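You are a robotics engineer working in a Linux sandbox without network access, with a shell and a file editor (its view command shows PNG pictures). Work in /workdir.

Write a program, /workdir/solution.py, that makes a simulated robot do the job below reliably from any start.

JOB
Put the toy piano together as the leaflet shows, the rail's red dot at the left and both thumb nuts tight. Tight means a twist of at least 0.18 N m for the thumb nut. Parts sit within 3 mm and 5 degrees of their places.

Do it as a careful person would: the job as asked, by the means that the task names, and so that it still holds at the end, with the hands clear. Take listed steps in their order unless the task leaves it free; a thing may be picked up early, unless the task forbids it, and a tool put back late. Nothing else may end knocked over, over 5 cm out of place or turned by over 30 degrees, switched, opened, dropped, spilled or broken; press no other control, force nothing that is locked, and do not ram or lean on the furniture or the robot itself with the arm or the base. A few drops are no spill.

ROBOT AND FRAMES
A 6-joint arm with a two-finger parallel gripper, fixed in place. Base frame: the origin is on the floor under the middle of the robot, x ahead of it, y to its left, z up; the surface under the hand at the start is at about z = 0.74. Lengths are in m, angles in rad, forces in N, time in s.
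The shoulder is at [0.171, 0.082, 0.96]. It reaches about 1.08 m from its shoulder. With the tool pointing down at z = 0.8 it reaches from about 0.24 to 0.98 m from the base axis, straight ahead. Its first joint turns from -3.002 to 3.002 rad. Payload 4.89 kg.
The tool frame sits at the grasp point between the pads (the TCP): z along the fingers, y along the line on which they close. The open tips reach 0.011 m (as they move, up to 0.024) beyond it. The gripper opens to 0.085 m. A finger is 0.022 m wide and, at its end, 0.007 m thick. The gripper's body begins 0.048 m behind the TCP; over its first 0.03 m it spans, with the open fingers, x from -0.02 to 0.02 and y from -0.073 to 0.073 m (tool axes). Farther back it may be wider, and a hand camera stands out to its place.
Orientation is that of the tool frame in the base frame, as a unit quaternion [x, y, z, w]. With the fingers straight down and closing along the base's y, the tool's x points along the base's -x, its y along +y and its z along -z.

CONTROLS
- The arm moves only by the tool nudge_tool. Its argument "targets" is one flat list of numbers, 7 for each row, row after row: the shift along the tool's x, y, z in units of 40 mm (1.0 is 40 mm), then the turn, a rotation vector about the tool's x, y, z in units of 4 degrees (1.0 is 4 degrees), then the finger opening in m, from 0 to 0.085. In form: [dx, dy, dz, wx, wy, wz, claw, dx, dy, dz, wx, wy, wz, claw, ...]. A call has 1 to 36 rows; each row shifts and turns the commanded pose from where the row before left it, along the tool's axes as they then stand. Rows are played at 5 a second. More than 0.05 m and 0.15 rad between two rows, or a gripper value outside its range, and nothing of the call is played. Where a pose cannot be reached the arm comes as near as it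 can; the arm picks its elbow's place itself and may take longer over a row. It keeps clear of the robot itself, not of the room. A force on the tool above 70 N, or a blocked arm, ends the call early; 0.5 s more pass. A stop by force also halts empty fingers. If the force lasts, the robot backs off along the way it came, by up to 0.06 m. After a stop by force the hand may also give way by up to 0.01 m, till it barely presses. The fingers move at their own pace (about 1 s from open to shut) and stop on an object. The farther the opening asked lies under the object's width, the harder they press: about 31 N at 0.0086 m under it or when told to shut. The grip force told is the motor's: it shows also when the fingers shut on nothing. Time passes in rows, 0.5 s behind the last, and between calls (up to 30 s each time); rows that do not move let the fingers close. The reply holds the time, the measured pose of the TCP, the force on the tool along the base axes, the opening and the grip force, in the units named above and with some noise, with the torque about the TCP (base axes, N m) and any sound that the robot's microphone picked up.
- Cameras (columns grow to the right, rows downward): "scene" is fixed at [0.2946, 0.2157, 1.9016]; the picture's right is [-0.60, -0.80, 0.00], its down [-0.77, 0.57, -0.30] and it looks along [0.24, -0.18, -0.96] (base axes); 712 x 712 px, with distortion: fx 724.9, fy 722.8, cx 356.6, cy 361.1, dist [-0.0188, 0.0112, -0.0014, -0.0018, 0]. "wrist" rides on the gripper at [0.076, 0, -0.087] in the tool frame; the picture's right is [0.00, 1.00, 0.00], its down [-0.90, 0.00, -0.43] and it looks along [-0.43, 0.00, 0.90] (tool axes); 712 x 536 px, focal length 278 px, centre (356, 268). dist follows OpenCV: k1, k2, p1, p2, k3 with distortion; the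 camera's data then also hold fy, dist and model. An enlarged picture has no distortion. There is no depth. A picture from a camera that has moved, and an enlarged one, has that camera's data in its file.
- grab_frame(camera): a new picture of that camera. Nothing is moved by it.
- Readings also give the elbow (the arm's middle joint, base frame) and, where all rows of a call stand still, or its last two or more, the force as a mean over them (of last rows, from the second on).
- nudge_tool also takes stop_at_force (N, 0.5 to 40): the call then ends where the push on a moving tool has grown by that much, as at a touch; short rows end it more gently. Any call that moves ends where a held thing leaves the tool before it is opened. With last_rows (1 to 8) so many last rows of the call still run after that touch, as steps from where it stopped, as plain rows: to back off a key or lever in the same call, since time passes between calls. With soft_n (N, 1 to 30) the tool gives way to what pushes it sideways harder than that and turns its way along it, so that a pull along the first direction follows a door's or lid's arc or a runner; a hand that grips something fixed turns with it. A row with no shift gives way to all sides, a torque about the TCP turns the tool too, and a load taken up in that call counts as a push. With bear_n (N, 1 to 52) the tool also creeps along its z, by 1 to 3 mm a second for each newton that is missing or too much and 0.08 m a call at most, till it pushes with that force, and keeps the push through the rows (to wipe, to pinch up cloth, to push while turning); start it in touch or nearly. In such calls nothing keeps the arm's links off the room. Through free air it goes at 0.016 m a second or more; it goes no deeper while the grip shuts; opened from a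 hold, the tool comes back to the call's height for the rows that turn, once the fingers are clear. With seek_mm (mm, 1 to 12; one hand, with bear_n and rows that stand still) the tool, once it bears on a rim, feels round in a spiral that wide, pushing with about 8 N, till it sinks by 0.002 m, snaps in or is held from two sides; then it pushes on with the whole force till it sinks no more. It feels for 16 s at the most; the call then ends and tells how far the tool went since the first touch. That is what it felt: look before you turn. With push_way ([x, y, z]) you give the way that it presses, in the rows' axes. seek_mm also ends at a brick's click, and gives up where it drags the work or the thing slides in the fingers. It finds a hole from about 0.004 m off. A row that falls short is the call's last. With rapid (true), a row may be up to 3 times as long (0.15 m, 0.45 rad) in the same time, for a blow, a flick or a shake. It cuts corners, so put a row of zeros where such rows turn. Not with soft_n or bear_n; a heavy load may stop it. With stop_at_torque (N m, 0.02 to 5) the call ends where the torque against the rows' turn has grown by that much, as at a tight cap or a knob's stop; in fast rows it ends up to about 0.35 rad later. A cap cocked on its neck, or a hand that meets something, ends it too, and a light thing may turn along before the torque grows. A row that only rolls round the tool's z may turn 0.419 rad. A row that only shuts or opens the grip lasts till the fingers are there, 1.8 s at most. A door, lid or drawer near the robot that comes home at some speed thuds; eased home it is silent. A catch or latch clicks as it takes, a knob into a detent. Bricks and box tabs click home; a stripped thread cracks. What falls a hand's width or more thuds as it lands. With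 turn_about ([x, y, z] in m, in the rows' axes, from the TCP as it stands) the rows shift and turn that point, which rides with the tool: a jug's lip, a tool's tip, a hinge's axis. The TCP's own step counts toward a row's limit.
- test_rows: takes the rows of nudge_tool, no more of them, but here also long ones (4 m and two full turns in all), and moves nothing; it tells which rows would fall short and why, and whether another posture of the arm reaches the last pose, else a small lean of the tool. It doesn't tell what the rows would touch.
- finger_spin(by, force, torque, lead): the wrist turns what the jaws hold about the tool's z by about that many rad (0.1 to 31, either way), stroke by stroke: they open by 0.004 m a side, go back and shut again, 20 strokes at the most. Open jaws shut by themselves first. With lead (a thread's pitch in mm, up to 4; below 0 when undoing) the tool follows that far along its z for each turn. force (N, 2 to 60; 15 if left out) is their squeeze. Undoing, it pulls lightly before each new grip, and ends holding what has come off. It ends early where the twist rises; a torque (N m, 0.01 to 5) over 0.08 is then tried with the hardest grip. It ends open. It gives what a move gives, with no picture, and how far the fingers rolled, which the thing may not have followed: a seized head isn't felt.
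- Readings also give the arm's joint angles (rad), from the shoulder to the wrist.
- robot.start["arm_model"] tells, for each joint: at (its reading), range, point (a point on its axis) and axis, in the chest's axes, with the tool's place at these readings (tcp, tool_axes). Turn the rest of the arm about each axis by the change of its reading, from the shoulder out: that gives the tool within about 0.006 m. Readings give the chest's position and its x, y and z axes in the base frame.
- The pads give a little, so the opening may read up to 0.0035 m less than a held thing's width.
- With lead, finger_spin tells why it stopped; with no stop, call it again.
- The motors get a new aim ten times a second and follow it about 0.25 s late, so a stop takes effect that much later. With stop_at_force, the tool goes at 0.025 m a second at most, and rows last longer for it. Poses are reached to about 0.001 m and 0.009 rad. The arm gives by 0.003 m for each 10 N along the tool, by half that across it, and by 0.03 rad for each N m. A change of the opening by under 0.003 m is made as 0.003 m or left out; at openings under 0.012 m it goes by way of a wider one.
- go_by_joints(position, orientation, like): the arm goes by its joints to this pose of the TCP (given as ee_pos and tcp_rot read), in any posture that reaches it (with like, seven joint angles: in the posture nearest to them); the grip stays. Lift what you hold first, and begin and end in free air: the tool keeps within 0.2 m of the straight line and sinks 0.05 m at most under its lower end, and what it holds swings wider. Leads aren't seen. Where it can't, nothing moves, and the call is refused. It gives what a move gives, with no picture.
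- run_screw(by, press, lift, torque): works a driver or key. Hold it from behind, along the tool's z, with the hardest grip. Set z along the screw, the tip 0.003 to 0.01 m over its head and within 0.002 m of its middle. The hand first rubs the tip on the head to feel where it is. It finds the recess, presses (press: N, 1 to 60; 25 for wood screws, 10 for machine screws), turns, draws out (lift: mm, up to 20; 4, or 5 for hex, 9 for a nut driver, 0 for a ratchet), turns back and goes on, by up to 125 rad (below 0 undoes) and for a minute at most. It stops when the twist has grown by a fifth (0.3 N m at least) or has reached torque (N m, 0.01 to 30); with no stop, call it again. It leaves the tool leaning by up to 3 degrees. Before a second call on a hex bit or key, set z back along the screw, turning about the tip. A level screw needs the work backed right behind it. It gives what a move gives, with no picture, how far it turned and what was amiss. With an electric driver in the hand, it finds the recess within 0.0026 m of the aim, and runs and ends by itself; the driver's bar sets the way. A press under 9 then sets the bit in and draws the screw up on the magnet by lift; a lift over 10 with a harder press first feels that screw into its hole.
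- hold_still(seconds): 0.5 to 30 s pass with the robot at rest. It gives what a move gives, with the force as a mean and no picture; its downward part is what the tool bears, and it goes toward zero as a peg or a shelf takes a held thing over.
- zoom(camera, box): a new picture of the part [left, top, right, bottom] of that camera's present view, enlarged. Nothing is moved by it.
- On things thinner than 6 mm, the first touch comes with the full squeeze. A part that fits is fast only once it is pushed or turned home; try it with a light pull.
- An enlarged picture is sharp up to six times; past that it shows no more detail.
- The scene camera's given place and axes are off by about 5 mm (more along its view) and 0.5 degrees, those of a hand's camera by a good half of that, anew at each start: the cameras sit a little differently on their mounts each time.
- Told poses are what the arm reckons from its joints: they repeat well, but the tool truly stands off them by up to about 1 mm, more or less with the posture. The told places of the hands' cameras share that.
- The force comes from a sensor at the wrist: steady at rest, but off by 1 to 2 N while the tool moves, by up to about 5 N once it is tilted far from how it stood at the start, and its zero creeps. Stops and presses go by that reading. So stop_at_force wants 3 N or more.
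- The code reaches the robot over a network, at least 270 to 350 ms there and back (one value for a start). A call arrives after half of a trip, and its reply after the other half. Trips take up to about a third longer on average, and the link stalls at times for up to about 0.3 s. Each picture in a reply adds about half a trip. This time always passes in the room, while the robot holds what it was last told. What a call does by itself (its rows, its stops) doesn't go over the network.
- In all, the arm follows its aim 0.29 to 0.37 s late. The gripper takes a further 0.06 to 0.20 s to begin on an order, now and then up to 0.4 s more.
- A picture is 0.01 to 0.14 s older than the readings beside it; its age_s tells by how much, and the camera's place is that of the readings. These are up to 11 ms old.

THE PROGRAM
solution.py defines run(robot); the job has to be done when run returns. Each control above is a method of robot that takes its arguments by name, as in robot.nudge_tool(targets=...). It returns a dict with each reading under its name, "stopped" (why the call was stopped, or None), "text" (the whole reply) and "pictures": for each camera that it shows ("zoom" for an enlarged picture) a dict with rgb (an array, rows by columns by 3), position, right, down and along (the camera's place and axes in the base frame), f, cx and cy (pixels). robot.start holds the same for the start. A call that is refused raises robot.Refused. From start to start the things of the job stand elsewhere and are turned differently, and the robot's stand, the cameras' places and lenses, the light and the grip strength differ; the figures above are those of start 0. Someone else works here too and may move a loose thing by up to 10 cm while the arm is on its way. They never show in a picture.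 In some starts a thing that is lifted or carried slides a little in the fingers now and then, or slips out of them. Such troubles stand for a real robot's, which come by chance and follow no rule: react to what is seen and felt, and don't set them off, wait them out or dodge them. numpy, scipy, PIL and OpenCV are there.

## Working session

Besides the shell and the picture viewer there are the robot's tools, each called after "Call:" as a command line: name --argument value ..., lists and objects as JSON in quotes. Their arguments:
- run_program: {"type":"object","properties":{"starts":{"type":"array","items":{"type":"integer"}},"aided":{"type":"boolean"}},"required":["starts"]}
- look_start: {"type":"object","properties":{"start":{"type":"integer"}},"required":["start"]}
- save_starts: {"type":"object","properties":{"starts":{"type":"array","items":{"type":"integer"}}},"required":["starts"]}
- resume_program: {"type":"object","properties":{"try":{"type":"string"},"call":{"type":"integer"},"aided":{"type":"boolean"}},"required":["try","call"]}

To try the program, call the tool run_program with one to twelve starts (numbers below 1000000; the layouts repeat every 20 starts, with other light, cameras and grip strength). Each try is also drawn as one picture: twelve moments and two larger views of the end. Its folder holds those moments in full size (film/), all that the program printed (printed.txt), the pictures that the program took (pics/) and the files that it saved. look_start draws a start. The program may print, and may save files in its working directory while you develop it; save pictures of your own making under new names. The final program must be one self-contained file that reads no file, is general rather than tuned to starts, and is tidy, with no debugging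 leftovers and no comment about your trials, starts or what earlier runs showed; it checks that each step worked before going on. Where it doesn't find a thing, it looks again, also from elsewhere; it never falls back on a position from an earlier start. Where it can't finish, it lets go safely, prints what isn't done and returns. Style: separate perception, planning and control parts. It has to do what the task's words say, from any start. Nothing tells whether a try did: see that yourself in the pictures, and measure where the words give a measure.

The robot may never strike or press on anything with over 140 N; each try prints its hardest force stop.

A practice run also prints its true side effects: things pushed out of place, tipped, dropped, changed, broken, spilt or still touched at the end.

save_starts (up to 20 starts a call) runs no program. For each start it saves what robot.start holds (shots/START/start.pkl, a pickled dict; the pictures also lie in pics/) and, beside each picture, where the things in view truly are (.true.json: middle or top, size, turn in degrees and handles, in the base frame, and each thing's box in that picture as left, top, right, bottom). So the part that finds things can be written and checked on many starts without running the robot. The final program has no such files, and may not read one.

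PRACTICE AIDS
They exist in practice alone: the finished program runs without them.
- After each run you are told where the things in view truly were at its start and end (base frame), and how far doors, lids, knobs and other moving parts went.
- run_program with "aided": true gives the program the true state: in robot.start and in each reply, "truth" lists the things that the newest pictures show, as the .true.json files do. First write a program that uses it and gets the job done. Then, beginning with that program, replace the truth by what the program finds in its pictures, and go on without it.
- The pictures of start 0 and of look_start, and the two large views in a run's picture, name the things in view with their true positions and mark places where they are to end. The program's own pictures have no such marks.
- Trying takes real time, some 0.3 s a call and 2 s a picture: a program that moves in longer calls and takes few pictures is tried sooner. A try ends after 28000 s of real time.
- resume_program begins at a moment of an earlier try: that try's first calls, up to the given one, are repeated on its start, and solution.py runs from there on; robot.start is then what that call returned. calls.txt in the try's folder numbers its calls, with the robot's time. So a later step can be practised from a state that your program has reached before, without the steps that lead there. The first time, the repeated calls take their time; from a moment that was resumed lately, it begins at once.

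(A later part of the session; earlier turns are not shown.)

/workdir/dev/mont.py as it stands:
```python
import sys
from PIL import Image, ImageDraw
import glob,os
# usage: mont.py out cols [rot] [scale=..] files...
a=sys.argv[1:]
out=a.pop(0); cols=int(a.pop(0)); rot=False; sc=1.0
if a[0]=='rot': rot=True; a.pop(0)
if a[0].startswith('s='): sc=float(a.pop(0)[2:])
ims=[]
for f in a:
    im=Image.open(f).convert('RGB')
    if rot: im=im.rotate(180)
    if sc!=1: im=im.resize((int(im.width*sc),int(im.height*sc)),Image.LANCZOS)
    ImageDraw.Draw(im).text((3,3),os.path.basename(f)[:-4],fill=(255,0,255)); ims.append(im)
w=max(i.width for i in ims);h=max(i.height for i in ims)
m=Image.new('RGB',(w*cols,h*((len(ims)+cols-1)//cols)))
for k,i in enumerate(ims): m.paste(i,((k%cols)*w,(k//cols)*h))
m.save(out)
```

View /tmp/a.png

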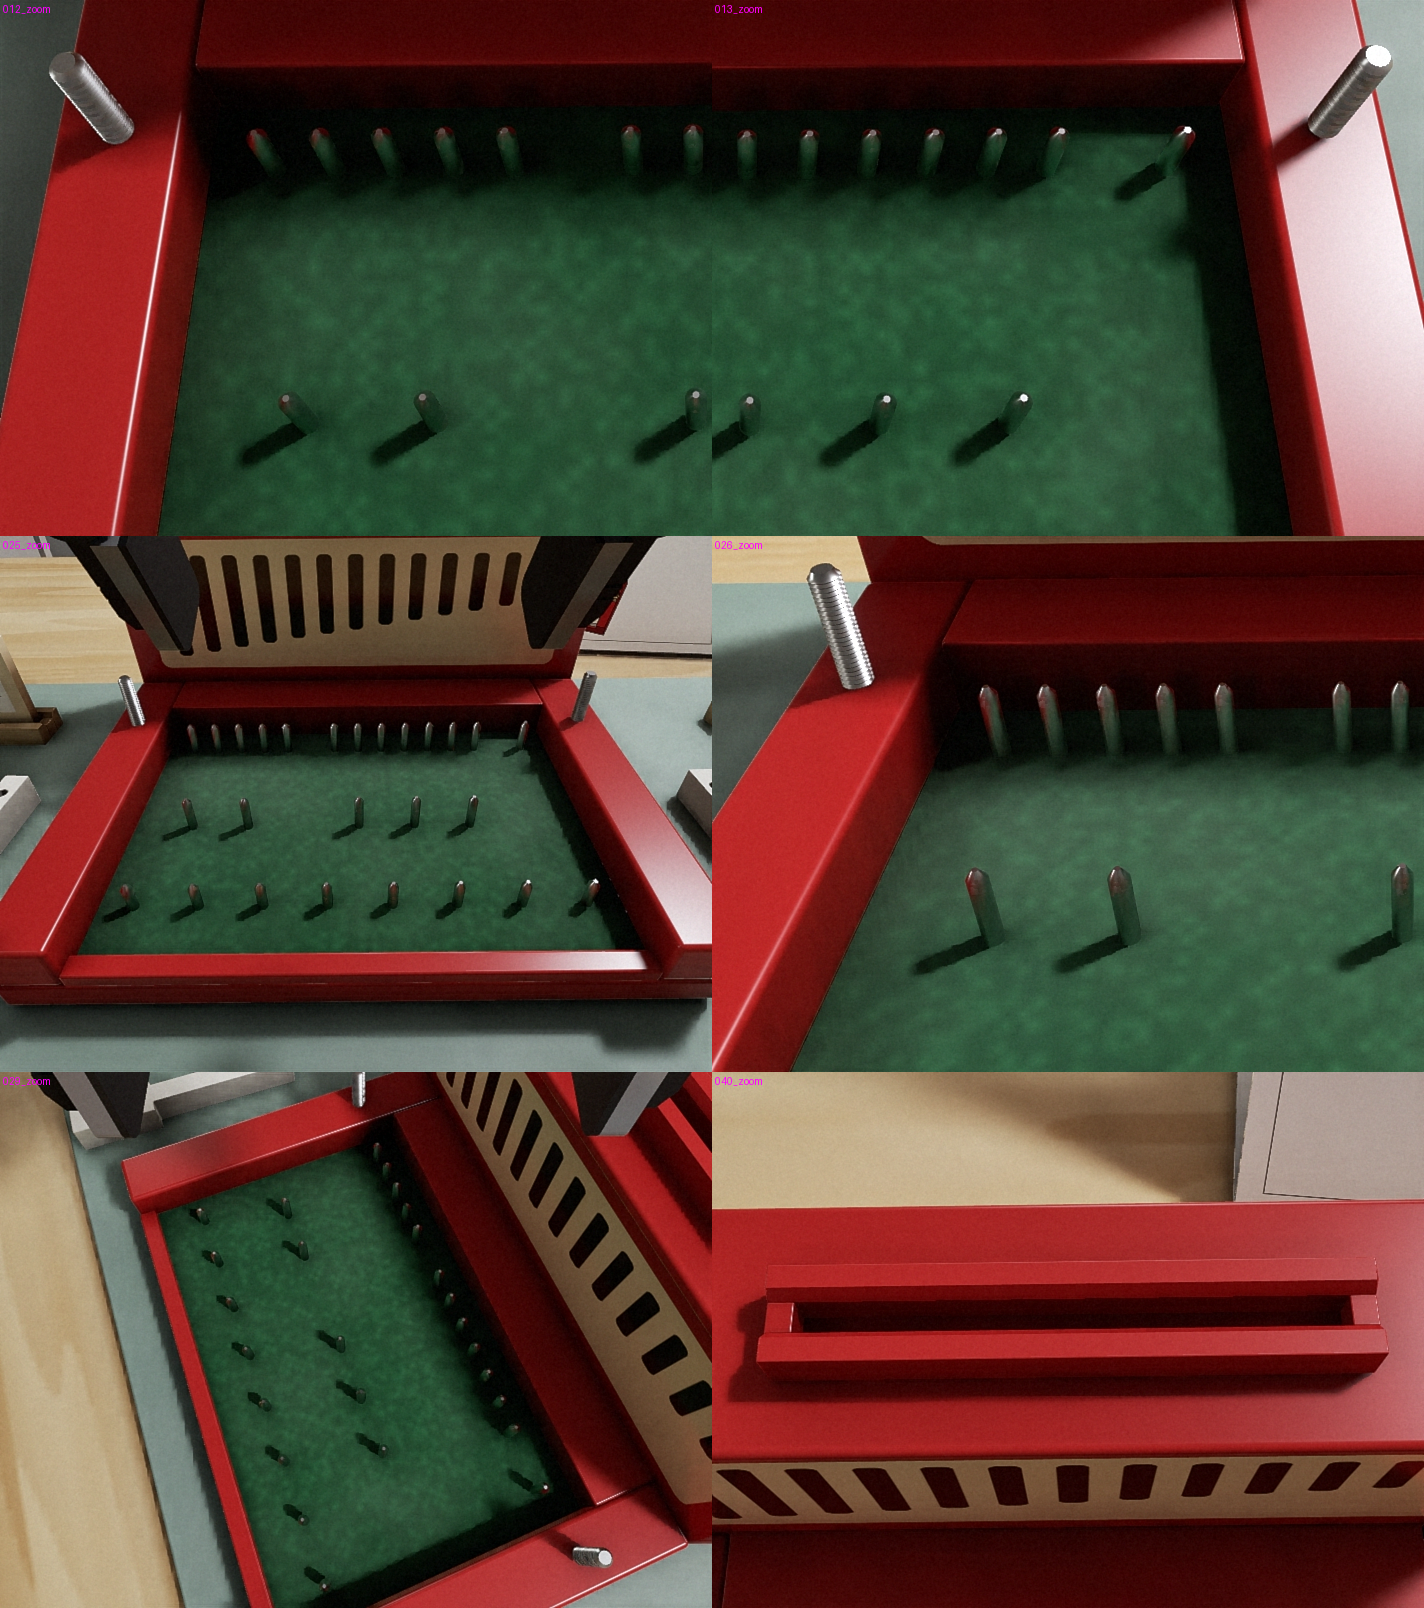

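View /tmp/b.png

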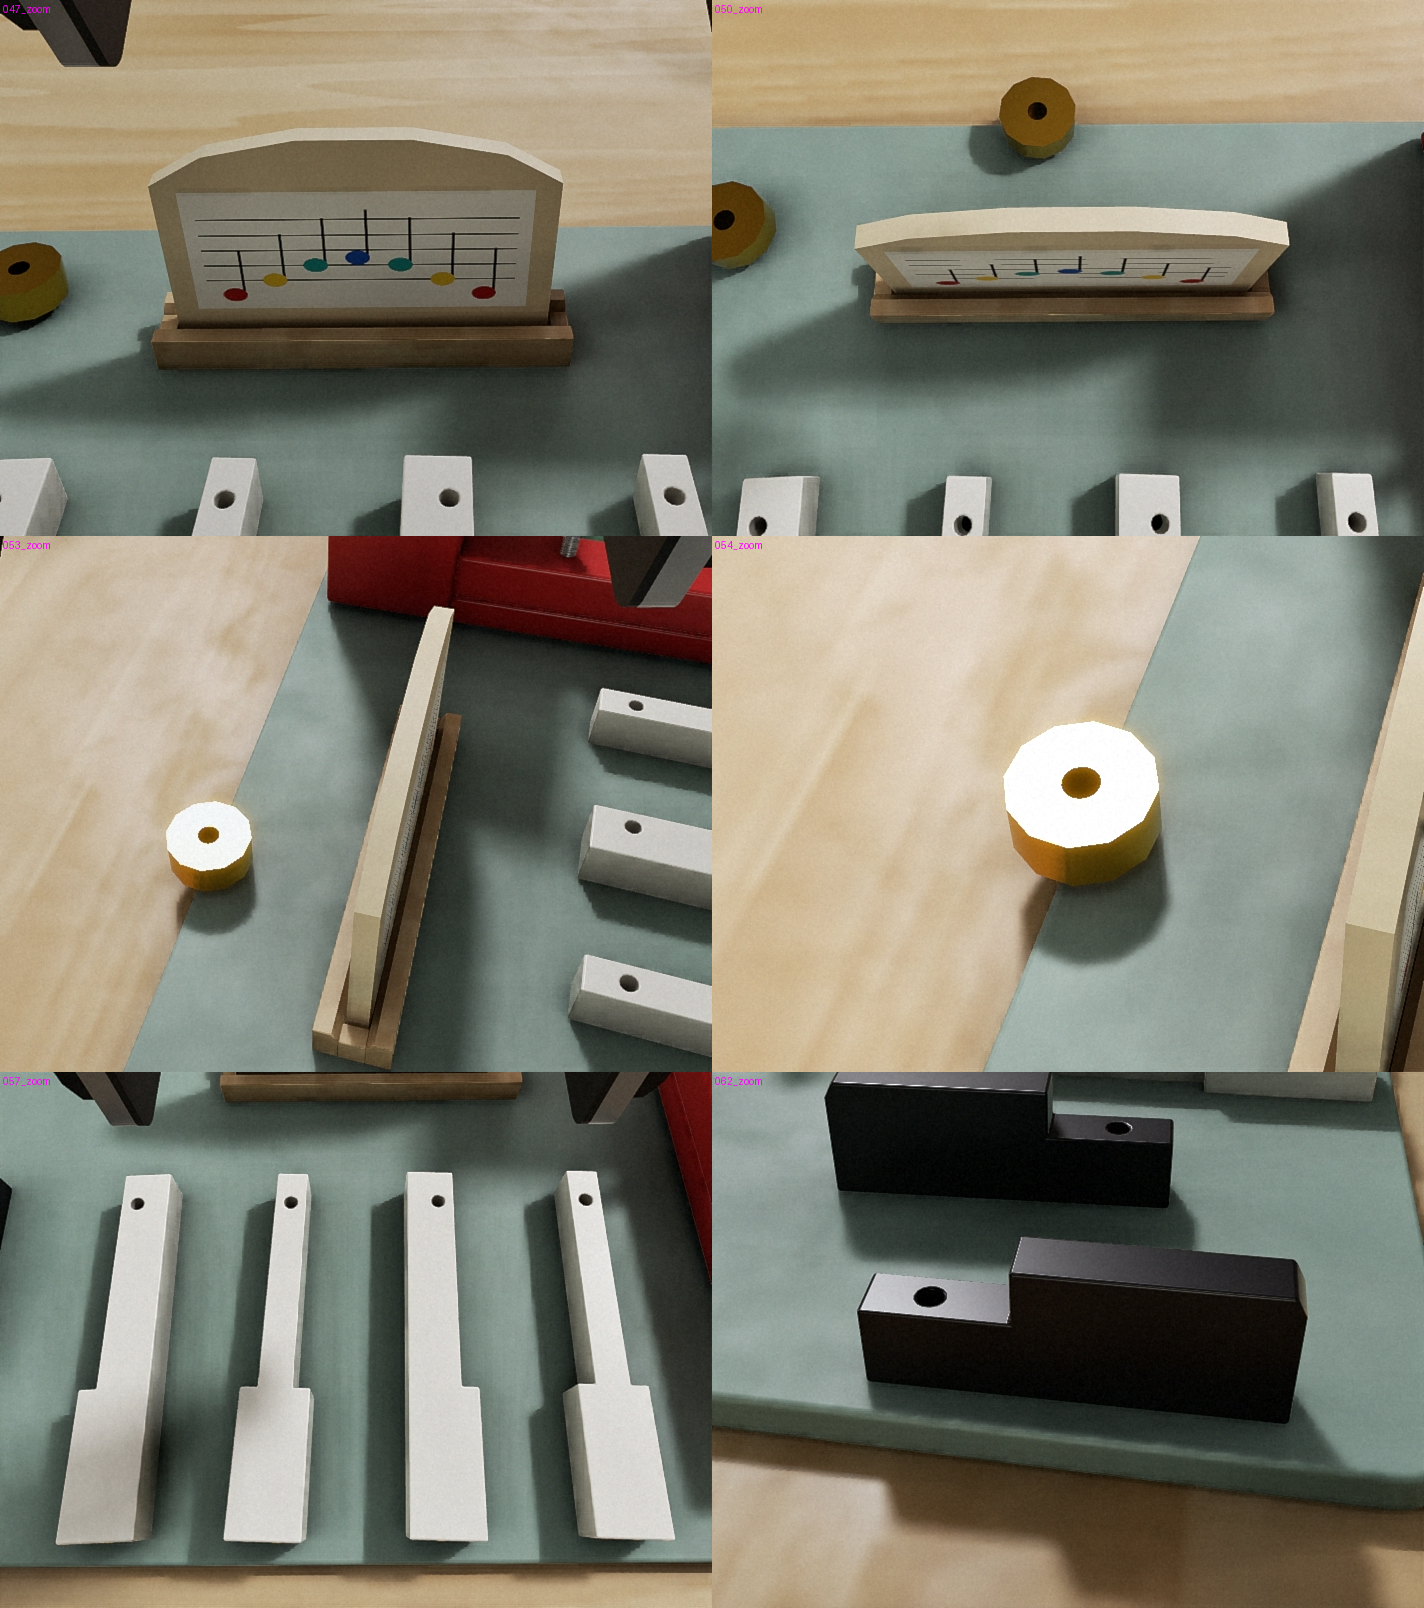

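```bash
cd /workdir; cat > dev/pics.py <<'E'
import json, numpy as np
from PIL import Image
def load(path):
    d=json.load(open(path[:-4]+'.json'))
    for k in ('position','right','down','along'): d[k]=np.array(d[k])
    d['rgb']=np.array(Image.open(path).convert('RGB'))
    return d
def ray(p,u,rot=False):
    u=np.array(u,float)
    if rot: u=np.array([p['rgb'].shape[1]-1,p['rgb'].shape[0]-1])-u
    d=p['along']+p['right']*(u[0]+.5-p['cx'])/p['f']+p['down']*(u[1]+.5-p['cy'])/p['f']
    return p['position'],d/np.linalg.norm(d)
def tri(rays):
    A=np.zeros((3,3));b=np.zeros(3)
    for o,d in rays:
        M=np.eye(3)-np.outer(d,d);A+=M;b+=M@o
    X=np.linalg.solve(A,b)
    return X,max(np.linalg.norm(np.cross(X-o,d)) for o,d in rays)
def onz(r,z):
    o,d=r; return o+d*(z-o[2])/d[2]
E
cat > /tmp/t.py <<'E'
import sys; sys.path.insert(0,'/workdir/dev')
from pics import *
P={k:load(f'/workdir/runs/003_start0/pics/{k:03d}_zoom.png') for k in (12,13,25,26,29,40,47,50,53,54,57,62)}
off={12:(0,0),13:(712,0),25:(0,536),26:(712,536),29:(0,1072),40:(712,1072),47:(0,0),50:(712,0),53:(0,536),54:(712,536),57:(0,1072),62:(712,1072)}
R=lambda k,u,v: ray(P[k],(u-off[k][0],v-off[k][1]),True)
def C(X): return np.round(np.array([-(X[1]-.025),X[0]-.629,X[2]-.749])*1000,1)
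def T(n,*a):
    X,e=tri([R(*x) for x in a]); print(n,C(X),round(e*1000,2)); return X
T('studL',(12,64,62),(26,824,567))
T('studLbase',(12,120,132),(26,858,682))
T('studR',(13,1378,56),(25,591,676),(29,605,1558))
T('cornerL',(12,196,66),(26,944,644))
T('cornerR',(13,1242,62),(25,545,707),(29,597,1504))
for a,b in zip([(257,133),(320,132),(381,131),(444,130),(507,130),(631,130),(693,129),(286,398),(422,396),(696,394)],[(988,686),(1045,686),(1104,686),(1163,685),(1222,684),(1340,684),(1399,684),(974,871),(1117,869),(1402,866)]):
    T('pin',(12,*a),(26,*b))
T('last',(13,1187,130),(25,526,722),(29,546,1487))
T('sharp',(13,1023,398),(25,474,797),(29,384,1449))
T('sharpbase',(12,300,424),(26,993,940))
T('front8',(25,595,881),(29,325,1586))
T('front1',(25,124,885),(29,198,1213))
T('cheekfrontin',(25,43,955),(29,134,1193))
T('slipfrontL',(25,62,977),(29,143,1214))
T('slipbackL',(25,76,954),(29,156,1211))
T('backrailback',(25,537,678),(29,655,1481))
T('cheekbackout',(25,577,678),(29,688,1542))
for n,u in dict(fl=(759,1336),fr=(1388,1326),flb=(757,1360),frb=(1386,1353),bl=(767,1266),br=(1377,1261),inl=(793,1304),inr=(1352,1296)).items(): print(n,C(onz(R(40,*u),0.889)))
for u in [(1000,1206),(1000,1446),(1000,1378)]: print(u,[C(onz(R(40,*u),z)) for z in (0.877,0.879)])
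print('keys')
for u in [(124,1176),(171,1175),(137,1204),(98,1388),(79,1390),(57,1543),(139,1541),(279,1174),(308,1174),(291,1202),(259,1387),(241,1388),(294,1387),(310,1388),(224,1540),(304,1542),(407,1173),(452,1173),(438,1200),(462,1386),(479,1386),(488,1540),(410,1539)]: print(u,C(onz(R(57,*u),0.766)))
print('sharp')
for u in [(876,1274),(859,1311),(1010,1326),(930,1296)]: print(u,C(onz(R(62,*u),0.766)))
for u in [(1021,1238),(1010,1273),(1298,1260),(1294,1298)]: print(u,C(onz(R(62,*u),0.777)))
for u in [(868,1380),(1288,1423)]: print(u,C(onz(R(62,*u),0.749)))
print('rest')
T('restL',(47,149,186),(50,857,247),(53,380,917))
T('restR',(47,563,183),(50,1288,245),(53,454,609))
T('nut',(50,1037,110),(54,1081,782))
for u in [(1005,775),(1159,790)]: print(u,C(onz(R(54,*u),0.763)))
E
python3 /tmp/t.py
```

```text
studL [-102.6   11.    58.8] 0.45
studLbase [-102.5   10.5   33.6] 0.11
studR [105.8  14.5  56.5] 1.26
cornerL [-90.8  24.7  32.6] 0.4
cornerR [93.9 28.4 30.3] 2.2
pin [-78.1  10.9  32.2] 0.15
pin [-67.   11.2  32. ] 0.11
pin [-55.9  11.6  31.7] 0.01
pin [-44.5  11.7  31.8] 0.08
pin [-33.   11.5  32.1] 0.14
pin [-10.4  11.5  32. ] 0.08
pin [ 0.9 11.9 31.7] 0.05
pin [-67.2 -38.4  32. ] 0.1
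pin [-44.5 -38.1  32. ] 0.1
pin [  1.2 -37.9  32.3] 0.1
last [81.2 13.9 31.1] 1.43
sharp [ 46.8 -36.3  30.9] 1.12
sharpbase [-68.  -38.4  15.8] 0.77
front8 [ 81.5 -72.5  26.8] 0.64
front1 [-78.6 -74.4  27.5] 0.14
cheekfrontin [-95.9 -98.7  28.4] 2.21
slipfrontL [-92.9 -99.4  16.1] 0.94
slipbackL [-90.8 -93.1  18.2] 1.06
backrailback [95.1 51.  34.2] 2.5
cheekbackout [116.5  50.8  34.1] 2.44
fl [-58.7  67.8 140. ]
fr [ 60.1  69.1 140. ]
flb [-58.6  63.1 140. ]
frb [ 59.   63.8 140. ]
bl [-58.9  82.3 140. ]
br [ 59.7  82.6 140. ]
inl [-53.   74.3 140. ]
inr [ 54.   75.3 140. ]
(1000, 1206) [array([-14.7, 101.2, 128. ]), array([-14.5, 100.2, 130. ])]
(1000, 1446) [array([-13.6,  49.7, 128. ]), array([-13.4,  49.1, 130. ])]
(1000, 1378) [array([-13.9,  63.2, 128. ]), array([-13.7,  62.6, 130. ])]
keys
(124, 1176) [-327.3   -9.8   17. ]
(171, 1175) [-310.7   -9.5   17. ]
(137, 1204) [-321.  -21.   17.]
(98, 1388) [-323.2  -83.3   17. ]
(79, 1390) [-328.9  -83.9   17. ]
(57, 1543) [-326.9 -124.8   17. ]
(139, 1541) [-304.5 -124.3   17. ]
(279, 1174) [-272.4   -9.1   17. ]
(308, 1174) [-262.    -9.1   17. ]
(291, 1202) [-267.6  -20.3   17. ]
(259, 1387) [-274.4  -83.1   17. ]
(241, 1388) [-279.9  -83.4   17. ]
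(294, 1387) [-263.8  -83.1   17. ]
(310, 1388) [-259.   -83.4   17. ]
(224, 1540) [-281.3 -124.1   17. ]
(304, 1542) [-259.3 -124.6   17. ]
(407, 1173) [-226.9   -8.8   17. ]
(452, 1173) [-210.9   -8.8   17. ]
(438, 1200) [-216.5  -19.6   17. ]
(462, 1386) [-212.9  -82.8   17. ]
(479, 1386) [-207.7  -82.9   17. ]
(488, 1540) [-208.9 -124.1   17. ]
(410, 1539) [-230.2 -123.9   17. ]
sharp
(876, 1274) [-443.5  -33.4   17. ]
(859, 1311) [-453.4  -33.6   17. ]
(1010, 1326) [-453.   -58.8   17. ]
(930, 1296) [-447.7  -44.1   17. ]
(1021, 1238) [-443.7  -59.1   28. ]
(1010, 1273) [-453.   -59.1   28. ]
(1298, 1260) [-442.2 -103.3   28. ]
(1294, 1298) [-451.8 -102.6   28. ]
(868, 1380) [-452.1  -32.9    0. ]
(1288, 1423) [-450.2 -105.3    0. ]
rest
restL [-292.7   45.6   59.8] 1.42
restR [-185.8   45.7   60.7] 1.12
nut [-250.4  103.2   13.7] 1.09
(1005, 775) [-253.   114.4   14. ]
(1159, 790) [-249.2   89.3   14. ]
```

```bash
cd /workdir; cat > /tmp/t.py <<'E'
import pickle, numpy as np
from scipy.spatial.transform import Rotation as Rot
from PIL import Image
M=[];ims=[]
for i in range(20):
    s=pickle.load(open(f'shots/{i}/start.pkl','rb')); w=s['pictures']['wrist']
    Rc=np.stack([w['right'],w['down'],w['along']],1)
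    Rt=np.array(s['arm_model']['tool_axes']).T
    M.append(np.r_[Rt.T@(w['position']-s['ee_pos'])*1000,(Rt.T@Rc).T.ravel()])
    ims.append(w['rgb'])
np.set_printoptions(precision=4,suppress=True,linewidth=200)
print(np.mean(M,0));print(np.std(M,0))
m=Image.new('RGB',(356*4,268*5))
for i in range(20): m.paste(Image.fromarray(ims[i]).resize((356,268),Image.LANCZOS),((i%4)*356,(i//4)*268))
m.save('/tmp/a.png')
E
python3 /tmp/t.py
```

```text
[ 76.3638   0.0844 -86.93     0.0003   1.      -0.0001  -0.9027   0.0002  -0.4302  -0.4302   0.0003   0.9027]
[0.3666 0.4447 0.1655 0.0007 0.     0.0007 0.0003 0.0007 0.0007 0.0007 0.0007 0.0003]
```

View /tmp/a.png

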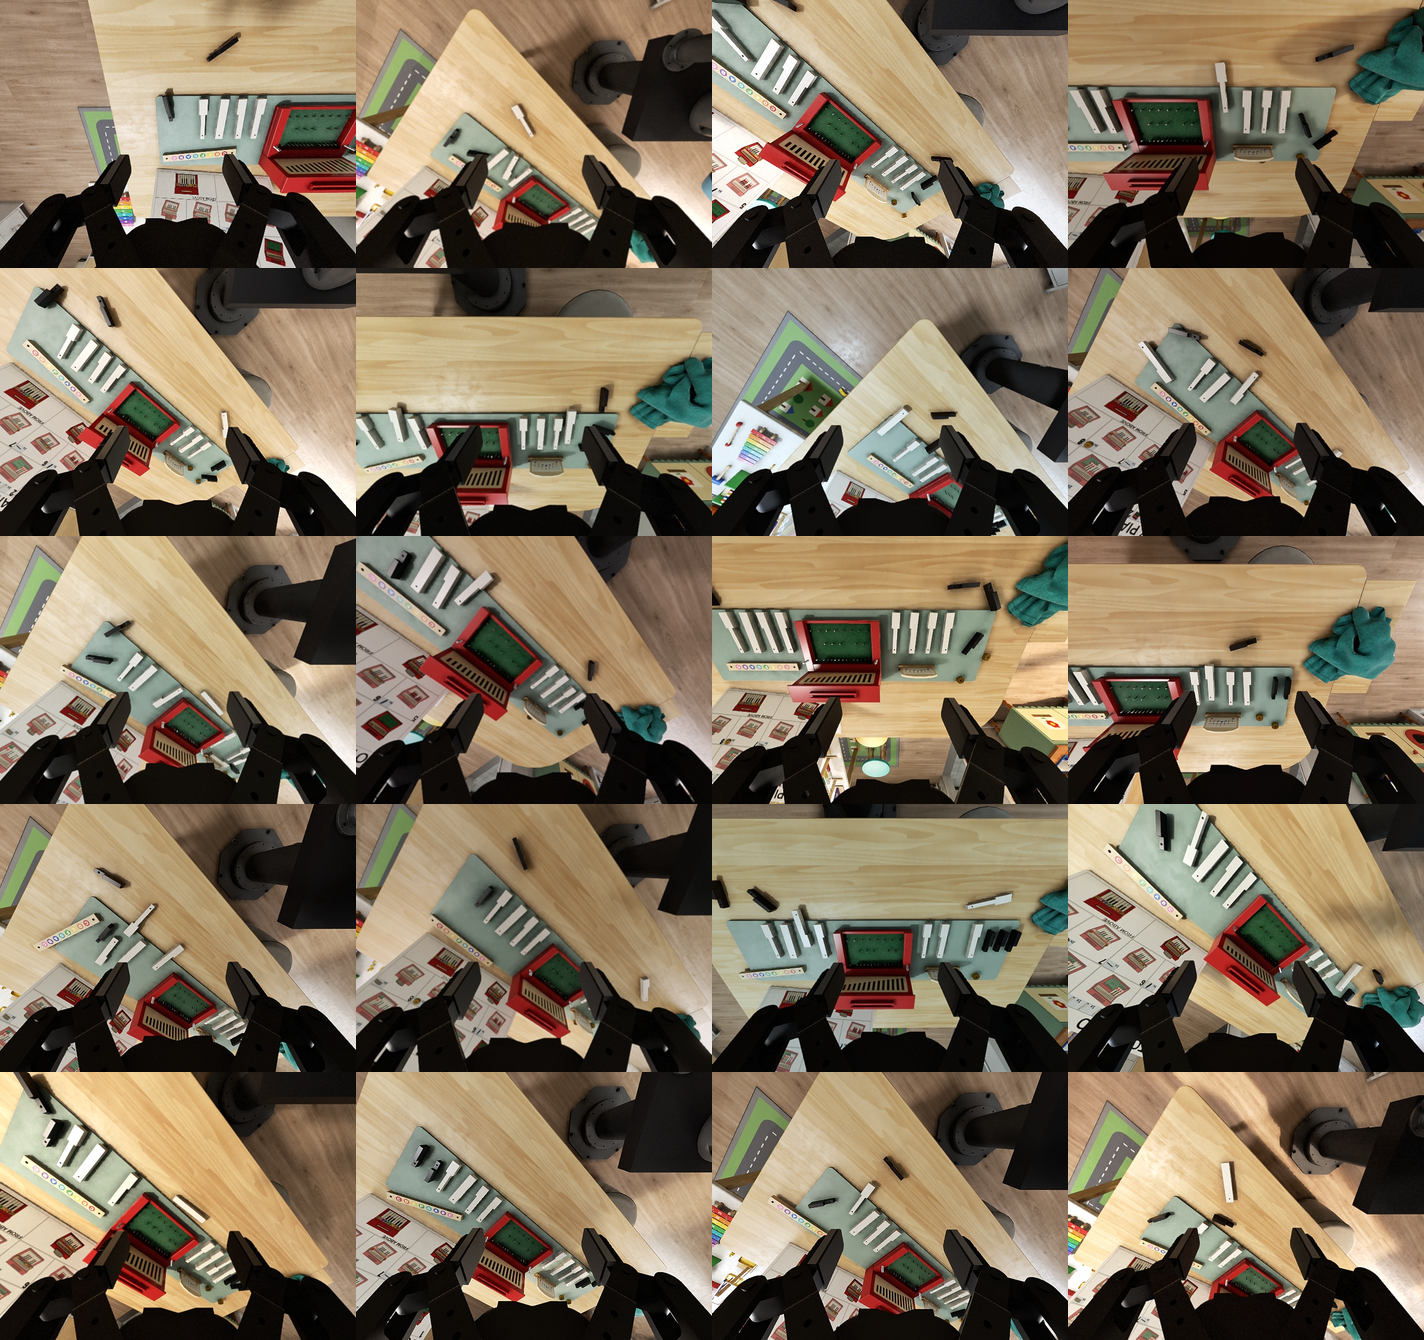

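```bash
mkdir -p /workdir/dev/src; cd /workdir/dev/src; cat > a_geometry.py <<'E'
import itertools

import cv2
import numpy as np
from scipy.spatial import ConvexHull
from scipy.spatial.transform import Rotation

# =============================================================================
# Geometry. Lengths are in mm, angles in degrees, poses are 4 x 4 matrices.
# =============================================================================

X, Y, Z = np.eye(3)


def pose(position=(0, 0, 0), axes=None):
    matrix = np.eye(4)
    matrix[:3, 3] = position
    if axes is not None:
        matrix[:3, :3] = axes
    return matrix


def shift(x=0.0, y=0.0, z=0.0):
    return pose((x, y, z))


def turn(axis, degrees):
    return pose(axes=Rotation.from_rotvec(np.radians(degrees) * np.asarray(axis, float)).as_matrix())


def inverse(matrix):
    return pose(-matrix[:3, :3].T @ matrix[:3, 3], matrix[:3, :3].T)


def carry(matrix, points):
    return np.asarray(points, float) @ matrix[:3, :3].T + matrix[:3, 3]


def step(vector):
    """The pose for a shift (first three numbers) and a rotation vector (last three)."""
    return pose(vector[:3], Rotation.from_rotvec(np.radians(vector[3:])).as_matrix())


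def difference(start, end):
    """The step that leads from one pose to another, in the axes of the first."""
    relative = inverse(start) @ end
    return np.r_[relative[:3, 3], np.degrees(Rotation.from_matrix(relative[:3, :3]).as_rotvec())]


def unit(vector):
    return vector / np.linalg.norm(vector, axis=-1, keepdims=True)


def heading(vector):
    return np.degrees(np.arctan2(vector[1], vector[0]))


def wrapped(degrees):
    return (degrees + 180) % 360 - 180


def box(xs, ys, zs):
    return np.array(list(itertools.product(xs, ys, zs)), float)


def prism(outline, ends, axis):
    """Corners of a flat outline drawn out along one axis (0, 1 or 2)."""
    return np.array([np.insert(np.array(point, float), axis, end) for end in ends for point in outline])


def ring(x, y, radius, sides=16):
    angles = 2 * np.pi * (np.arange(sides) + 0.5) / sides
    return np.c_[x + radius * np.cos(angles), y + radius * np.sin(angles)]


class Solid:
    """The convex hull of some corners."""

    def __init__(self, corners):
        self.corners = np.asarray(corners, float)
        planes = ConvexHull(self.corners).equations
        self.planes = planes[np.unique(planes.round(4) + 0.0, axis=0, return_index=True)[1]]

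    def distance(self, points):
        """Negative inside; outside, at most the true distance."""
        return (points @ self.planes[:, :3].T + self.planes[:, 3]).max(axis=-1)

    def edges(self):
        """Two corner numbers and two face normals for each edge."""
        on_face = np.abs(self.corners @ self.planes[:, :3].T + self.planes[:, 3]) < 1e-4
        for a, b in itertools.combinations(range(len(self.planes)), 2):
            shared = np.flatnonzero(on_face[:, a] & on_face[:, b])
            if len(shared) == 2:
                yield shared[0], shared[1], self.planes[a, :3], self.planes[b, :3]

    def hides(self, eye, points, margin):
        """Whether the sight lines from the eye to the points pass through the solid, grown by margin."""
        at_eye = self.planes[:, :3] @ eye + self.planes[:, 3] - margin
        slope = (points - eye) @ self.planes[:, :3].T
        slope[np.abs(slope) < 1e-9] = 1e-9
        crossing = -at_eye / slope
        enters = np.where(slope < 0, crossing, 0).max(axis=1)
        leaves = np.where(slope > 0, crossing, 1).min(axis=1)
        return np.maximum(enters, 0) < np.minimum(leaves, 1)


class Shape:
    """Convex solids with points along their visible edges and along outlines drawn on their faces."""

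    def __init__(self, solids, marks=(), spacing=2.5):
        self.solids = [Solid(corners) for corners in solids]
        self.corners = np.vstack([solid.corners for solid in self.solids])
        self.low, self.high = self.corners.min(axis=0), self.corners.max(axis=0)
        self.middle = (self.low + self.high) / 2
        self.radius = np.linalg.norm(self.high - self.low) / 2
        lines = [(solid.corners[i], solid.corners[j], first, second)
                 for solid in self.solids for i, j, first, second in solid.edges()]
        for outline, normal in marks:
            lines += [(a, b, normal, normal) for a, b in zip(outline, np.roll(outline, 1, axis=0))]
        rows = []
        for a, b, first, second in lines:
            count = max(1, round(np.linalg.norm(b - a) / spacing))
            rows += [(a + (b - a) * (k + 0.5) / count, unit(b - a), first, second) for k in range(count)]
        points, along, first, second = np.array(rows).transpose(1, 0, 2)
        free = np.ones(len(points), bool)
        for face, other in ((first, second), (second, first)):
            inward = np.cross(face, along)
            inward *= -np.sign((inward * other).sum(axis=1, keepdims=True).round(6))
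            free &= self.distance(points + 0.1 * face + 0.2 * inward) > 0
        self.points, self.along, self.normals = points[free], along[free], np.stack([first[free], second[free]], 1)

    def distance(self, points):
        return np.min([solid.distance(points) for solid in self.solids], axis=0)

    def hides(self, eye, points, margin):
        hidden = np.zeros(len(points), bool)
        sight = unit(points - eye)
        near = np.linalg.norm(np.cross(sight, self.middle - eye), axis=1) < self.radius + abs(margin)
        if near.any():
            hidden[near] = np.any([solid.hides(eye, points[near], margin) for solid in self.solids], axis=0)
        return hidden
E
cd ..; cat > calib.py <<'E'
"""dev: shape parameter estimation"""
import sys; sys.path.insert(0,'/workdir/dev/src'); sys.path.insert(0,'/workdir/dev')
from a_geometry import *
from pics import load
from scipy.optimize import least_squares
np.set_printoptions(precision=2,suppress=True,linewidth=200)
class V:
    def __init__(s,path):
        p=load(path); s.rgb=p['rgb']; s.name=path.split('/')[-1][:3]
        u,_,vt=np.linalg.svd(np.stack([p['right'],p['down'],p['along']],1))
        s.told=pose(p['position']*1000,u@vt); s.f=p['f']; s.c=np.array([p['cx']-.5,p['cy']-.5])
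        s.img=cv2.GaussianBlur(s.rgb.astype(np.float32),(0,0),0.8)
    def proj(s,P,D):
        q=carry(inverse(s.told@D),P); return q[:,:2]/q[:,2:]*s.f+s.c,q[:,2]
class Model:
    def __init__(s,fn,par,T,free=(0,1,2,3,4,5),spacing=2.5):
        s.fn=fn;s.par=par;s.T=T;s.free=list(free)
        so,ma=fn(par); s.shape=Shape(so,ma,spacing)
        Vs=s.verts(par); lines=[];o=0
        for sol in s.shape.solids:
            lines+=[(o+i,o+j) for i,j,_,_ in sol.edges()]; o+=len(sol.corners)
        for m,_ in ma:
            lines+=[(o+i,o+(i-1)%len(m)) for i in range(len(m))]; o+=len(m)
        L=np.array(lines);A=Vs[L[:,0]];B=Vs[L[:,1]]
        t=((s.shape.points[:,None]-A)*(B-A)).sum(2)/((B-A)**2).sum(1)
        d=np.linalg.norm(s.shape.points[:,None]-A-np.clip(t,0,1)[...,None]*(B-A),axis=2)
        k=d.argmin(1); s.ij=L[k]; s.t=t[np.arange(len(k)),k][:,None]; s.spacing=spacing
    def verts(s,par):
        so,ma=s.fn(par); return np.vstack(list(so)+[m for m,_ in ma])
    def pts(s,par):
        Vs=s.verts(par); return Vs[s.ij[:,0]]*(1-s.t)+Vs[s.ij[:,1]]*s.t
def measure(v,m,D,rng,others=(),thr=6):
    sh=m.shape; eye=carry(inverse(m.T),(v.told@D)[:3,3]); pts=m.pts(m.par)
    sight=unit(eye-sh.points); fac=(sh.normals*sight[:,None]).sum(2)
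    ok=(fac.max(1)>0.1)&~((fac.min(1)>0)&(fac.min(1)<0.08))
    ok&=~sh.hides(eye,sh.points+sight*0.5,-0.05)
    W=carry(m.T,pts)
    for o in others:
        if o is not m: ok&=~o.shape.hides(carry(inverse(o.T),(v.told@D)[:3,3]),carry(inverse(o.T),W+ (sight@m.T[:3,:3].T)*1.5),0.3)
    u,z=v.proj(W,D); u2,_=v.proj(carry(m.T,pts+0.1*sh.along),D)
    t=unit(u2-u); n=np.c_[-t[:,1],t[:,0]]
    ok&=(z>20)&(u[:,0]>5)&(u[:,1]>5)&(u[:,0]<v.rgb.shape[1]-6)&(u[:,1]<v.rgb.shape[0]-6)
    # fingers
    q=carry(inverse(v.told@D),W); uu=q[:,:2]/q[:,2:]*278+[356,268]
    if getattr(v,'mask',True): ok&=~((uu[:,1]>300)&((np.abs(uu[:,0]-356)>82)|(uu[:,1]>425)))
    idx=np.flatnonzero(ok)
    if len(idx)==0: return idx,None,None,None
    R=int(max(3,rng*v.f/np.median(z[idx]))); ks=np.arange(-R-1,R+2)
    g=u[idx,None,None]+ks[None,:,None,None]*n[idx,None,None]+np.array([-2,-1,0,1,2])[None,None,:,None]*t[idx,None,None]
    g=g.reshape(len(idx),-1,2).astype(np.float32)
    pr=cv2.remap(v.img,g[...,0],g[...,1],cv2.INTER_LINEAR,borderMode=cv2.BORDER_REPLICATE).reshape(len(idx),len(ks),5,3).mean(2)
    mag=np.linalg.norm(pr[:,2:]-pr[:,:-2],axis=2); ks=ks[1:-1]
    pk=np.zeros_like(mag,bool); pk[:,1:-1]=(mag[:,1:-1]>=mag[:,2:])&(mag[:,1:-1]>mag[:,:-2])
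    sc=np.where(pk&(mag>thr),np.sqrt(mag)*np.exp(-0.5*(ks/R)**2),0); b=sc.argmax(1); good=sc.max(1)>0
    i=np.arange(len(idx)); b=np.clip(b,1,len(ks)-2); a0,a1,a2=mag[i,b-1],mag[i,b],mag[i,b+1]
    off=ks[b]+0.5*(a0-a2)/(a0-2*a1+a2-1e-9)
    return idx[good],(u[idx]+off[:,None]*n[idx])[good],n[idx][good],(z[idx]/v.f)[good]
def fit(views,models,D,names,rngs=(3,2,1.2,0.8,0.6),freeD=True,pairs=None,Dprior=None):
    par=models[0].par
    for rng in rngs:
        for m in models: m.__init__(m.fn,par,m.T,m.free,m.spacing)
        obs=[(v,k)+measure(v,m,D,rng,models) for v in views for k,m in enumerate(models) if pairs is None or pairs(v,m)]
        obs=[o for o in obs if len(o[2])]
        def unpack(x):
            p=dict(par); 
            for i,nm in enumerate(names): p[nm]=par[nm]+x[i]
            o=len(names); Dn=D
            if freeD: Dn=D@step(x[o:o+6]); o+=6
            Ts=[]
            for m in models:
                d=np.zeros(6); d[m.free]=x[o:o+len(m.free)]; o+=len(m.free); Ts.append(m.T@step(d))
            return p,Dn,Ts
        def res(x):
            p,Dn,Ts=unpack(x); W=[carry(T,m.pts(p)) for m,T in zip(models,Ts)]
            return np.concatenate([((v.proj(W[k][idx],Dn)[0]-uu)*n).sum(1)*sc for v,k,idx,uu,n,sc in obs]+[x*0.02])
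        N=len(names)+6*freeD+sum(len(m.free) for m in models)
        r=least_squares(res,np.zeros(N),loss='cauchy',f_scale=rng/5,max_nfev=12,diff_step=None)
        p,D,Ts=unpack(r.x); par.update(p)
        for m,T in zip(models,Ts): m.T=T
        print(rng,len(r.fun),'med',round(np.median(np.abs(r.fun)),3),'D',difference(np.eye(4),D))
    print({n:round(float(par[n]),2) for n in names})
    for m in models: print(m.T[:3,3],Rotation.from_matrix(m.T[:3,:3]).as_euler('ZYX',degrees=True))
    return D
def draw(v,models,D,path,rng=0.6):
    im=v.rgb.copy()
    for m in models:
        idx=measure(v,m,D,rng,models,thr=0)[0]
        u,_=v.proj(carry(m.T,m.pts(m.par)[idx]),D)
        for p in u: cv2.circle(im,(int(round(p[0])),int(round(p[1]))),1,(0,255,255),-1)
    cv2.imwrite(path,im[...,::-1])
E
cat > /tmp/t.py <<'E'
import sys; sys.path.insert(0,'/workdir/dev')
from calib import *
import pickle
def case(p):
    s=[]
    for g in (-1,1):
        s.append(box((g*p['xi'],g*p['xo']),(-104,p['yu']),(0,p['zc'])))
    s.append(box((-p['xi'],p['xi']),(p['yb'],p['yu']),(0,p['zb'])))
    s.append(box((-p['xi'],p['xi']),(-104,p['ys']),(0,p['zs'])))
    s.append(box((-p['xi'],p['xi']),(p['ys'],p['yb']),(0,p['zf'])))
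    s.append(box((-p['xo'],p['xo']),(p['yu'],p['yub']),(0,p['zu'])))
    s.append(box((-p['xt'],p['xt']),(p['yt'],p['ytb']),(p['zu'],p['zt'])))
    s.append(box((-p['xg'],p['xg']),(p['yg0'],p['yg1']),(p['zt'],p['zg'])))
    return s,[]
par=dict(xi=93,xo=119,yu=52,zc=32,yb=24,zb=32,ys=-98,zs=19,zf=15,yub=102,zu=122,xt=123,yt=48,ytb=104,zt=128,xg=60,yg0=67,yg1=83,zg=140)
m=Model(case,par,shift(629,25,749)@turn(Z,-90),spacing=3)
views=[V(f'/workdir/runs/003_start0/pics/{k:03d}_zoom.png') for k in (11,12,13,16,17,18,20,21,22,25,26,27,29,30,32,35,36,37,39,40,43)]
D=fit(views,[m],np.eye(4),[],rngs=(4,3))
D=fit(views,[m],D,[k for k in par if k not in('zc',)],rngs=(3,2,1.5,1,0.8))
pickle.dump((D,m.T,par),open('/tmp/case.pkl','wb'))
for k in (0,9,12,20): draw(views[k],[m],D,f'/tmp/d{k}.png')
E
python3 /tmp/t.py; python3 mont.py /tmp/a.png 2 rot /tmp/d0.png /tmp/d9.png /tmp/d12.png /tmp/d20.png
```

```text
4 3963 med 0.963 D [ 0.07  0.7  -0.07  0.25  0.14  0.4 ]
3 3923 med 0.512 D [-1.8   1.94 -0.23  0.42  0.69  0.43]
{}
[630.73  26.08 749.75] [-89.93  -0.4    0.94]
3 4072 med 0.225 D [-0.08  1.77 -4.39  0.16  0.42  0.3 ]
2 4288 med 0.16 D [ 0.25  1.69 -5.81  0.09  0.37  0.27]
1.5 4611 med 0.157 D [ 0.27  1.72 -6.14  0.08  0.36  0.28]
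1 4460 med 0.136 D [ 0.28  1.7  -6.21  0.07  0.36  0.28]
0.8 4623 med 0.125 D [ 0.26  1.65 -6.25  0.07  0.37  0.28]
{'xi': 95.52, 'xo': 118.61, 'yu': 52.65, 'yb': 25.9, 'zb': 33.09, 'ys': -96.71, 'zs': 20.35, 'zf': 15.0, 'yub': 103.03, 'zu': 126.81, 'xt': 126.4, 'yt': 46.98, 'ytb': 103.03, 'zt': 127.13, 'xg': 59.55, 'yg0': 62.19, 'yg1': 75.45, 'zg': 158.33}
[629.46  26.1  749.9 ] [-89.79  -0.03  -0.01]
```

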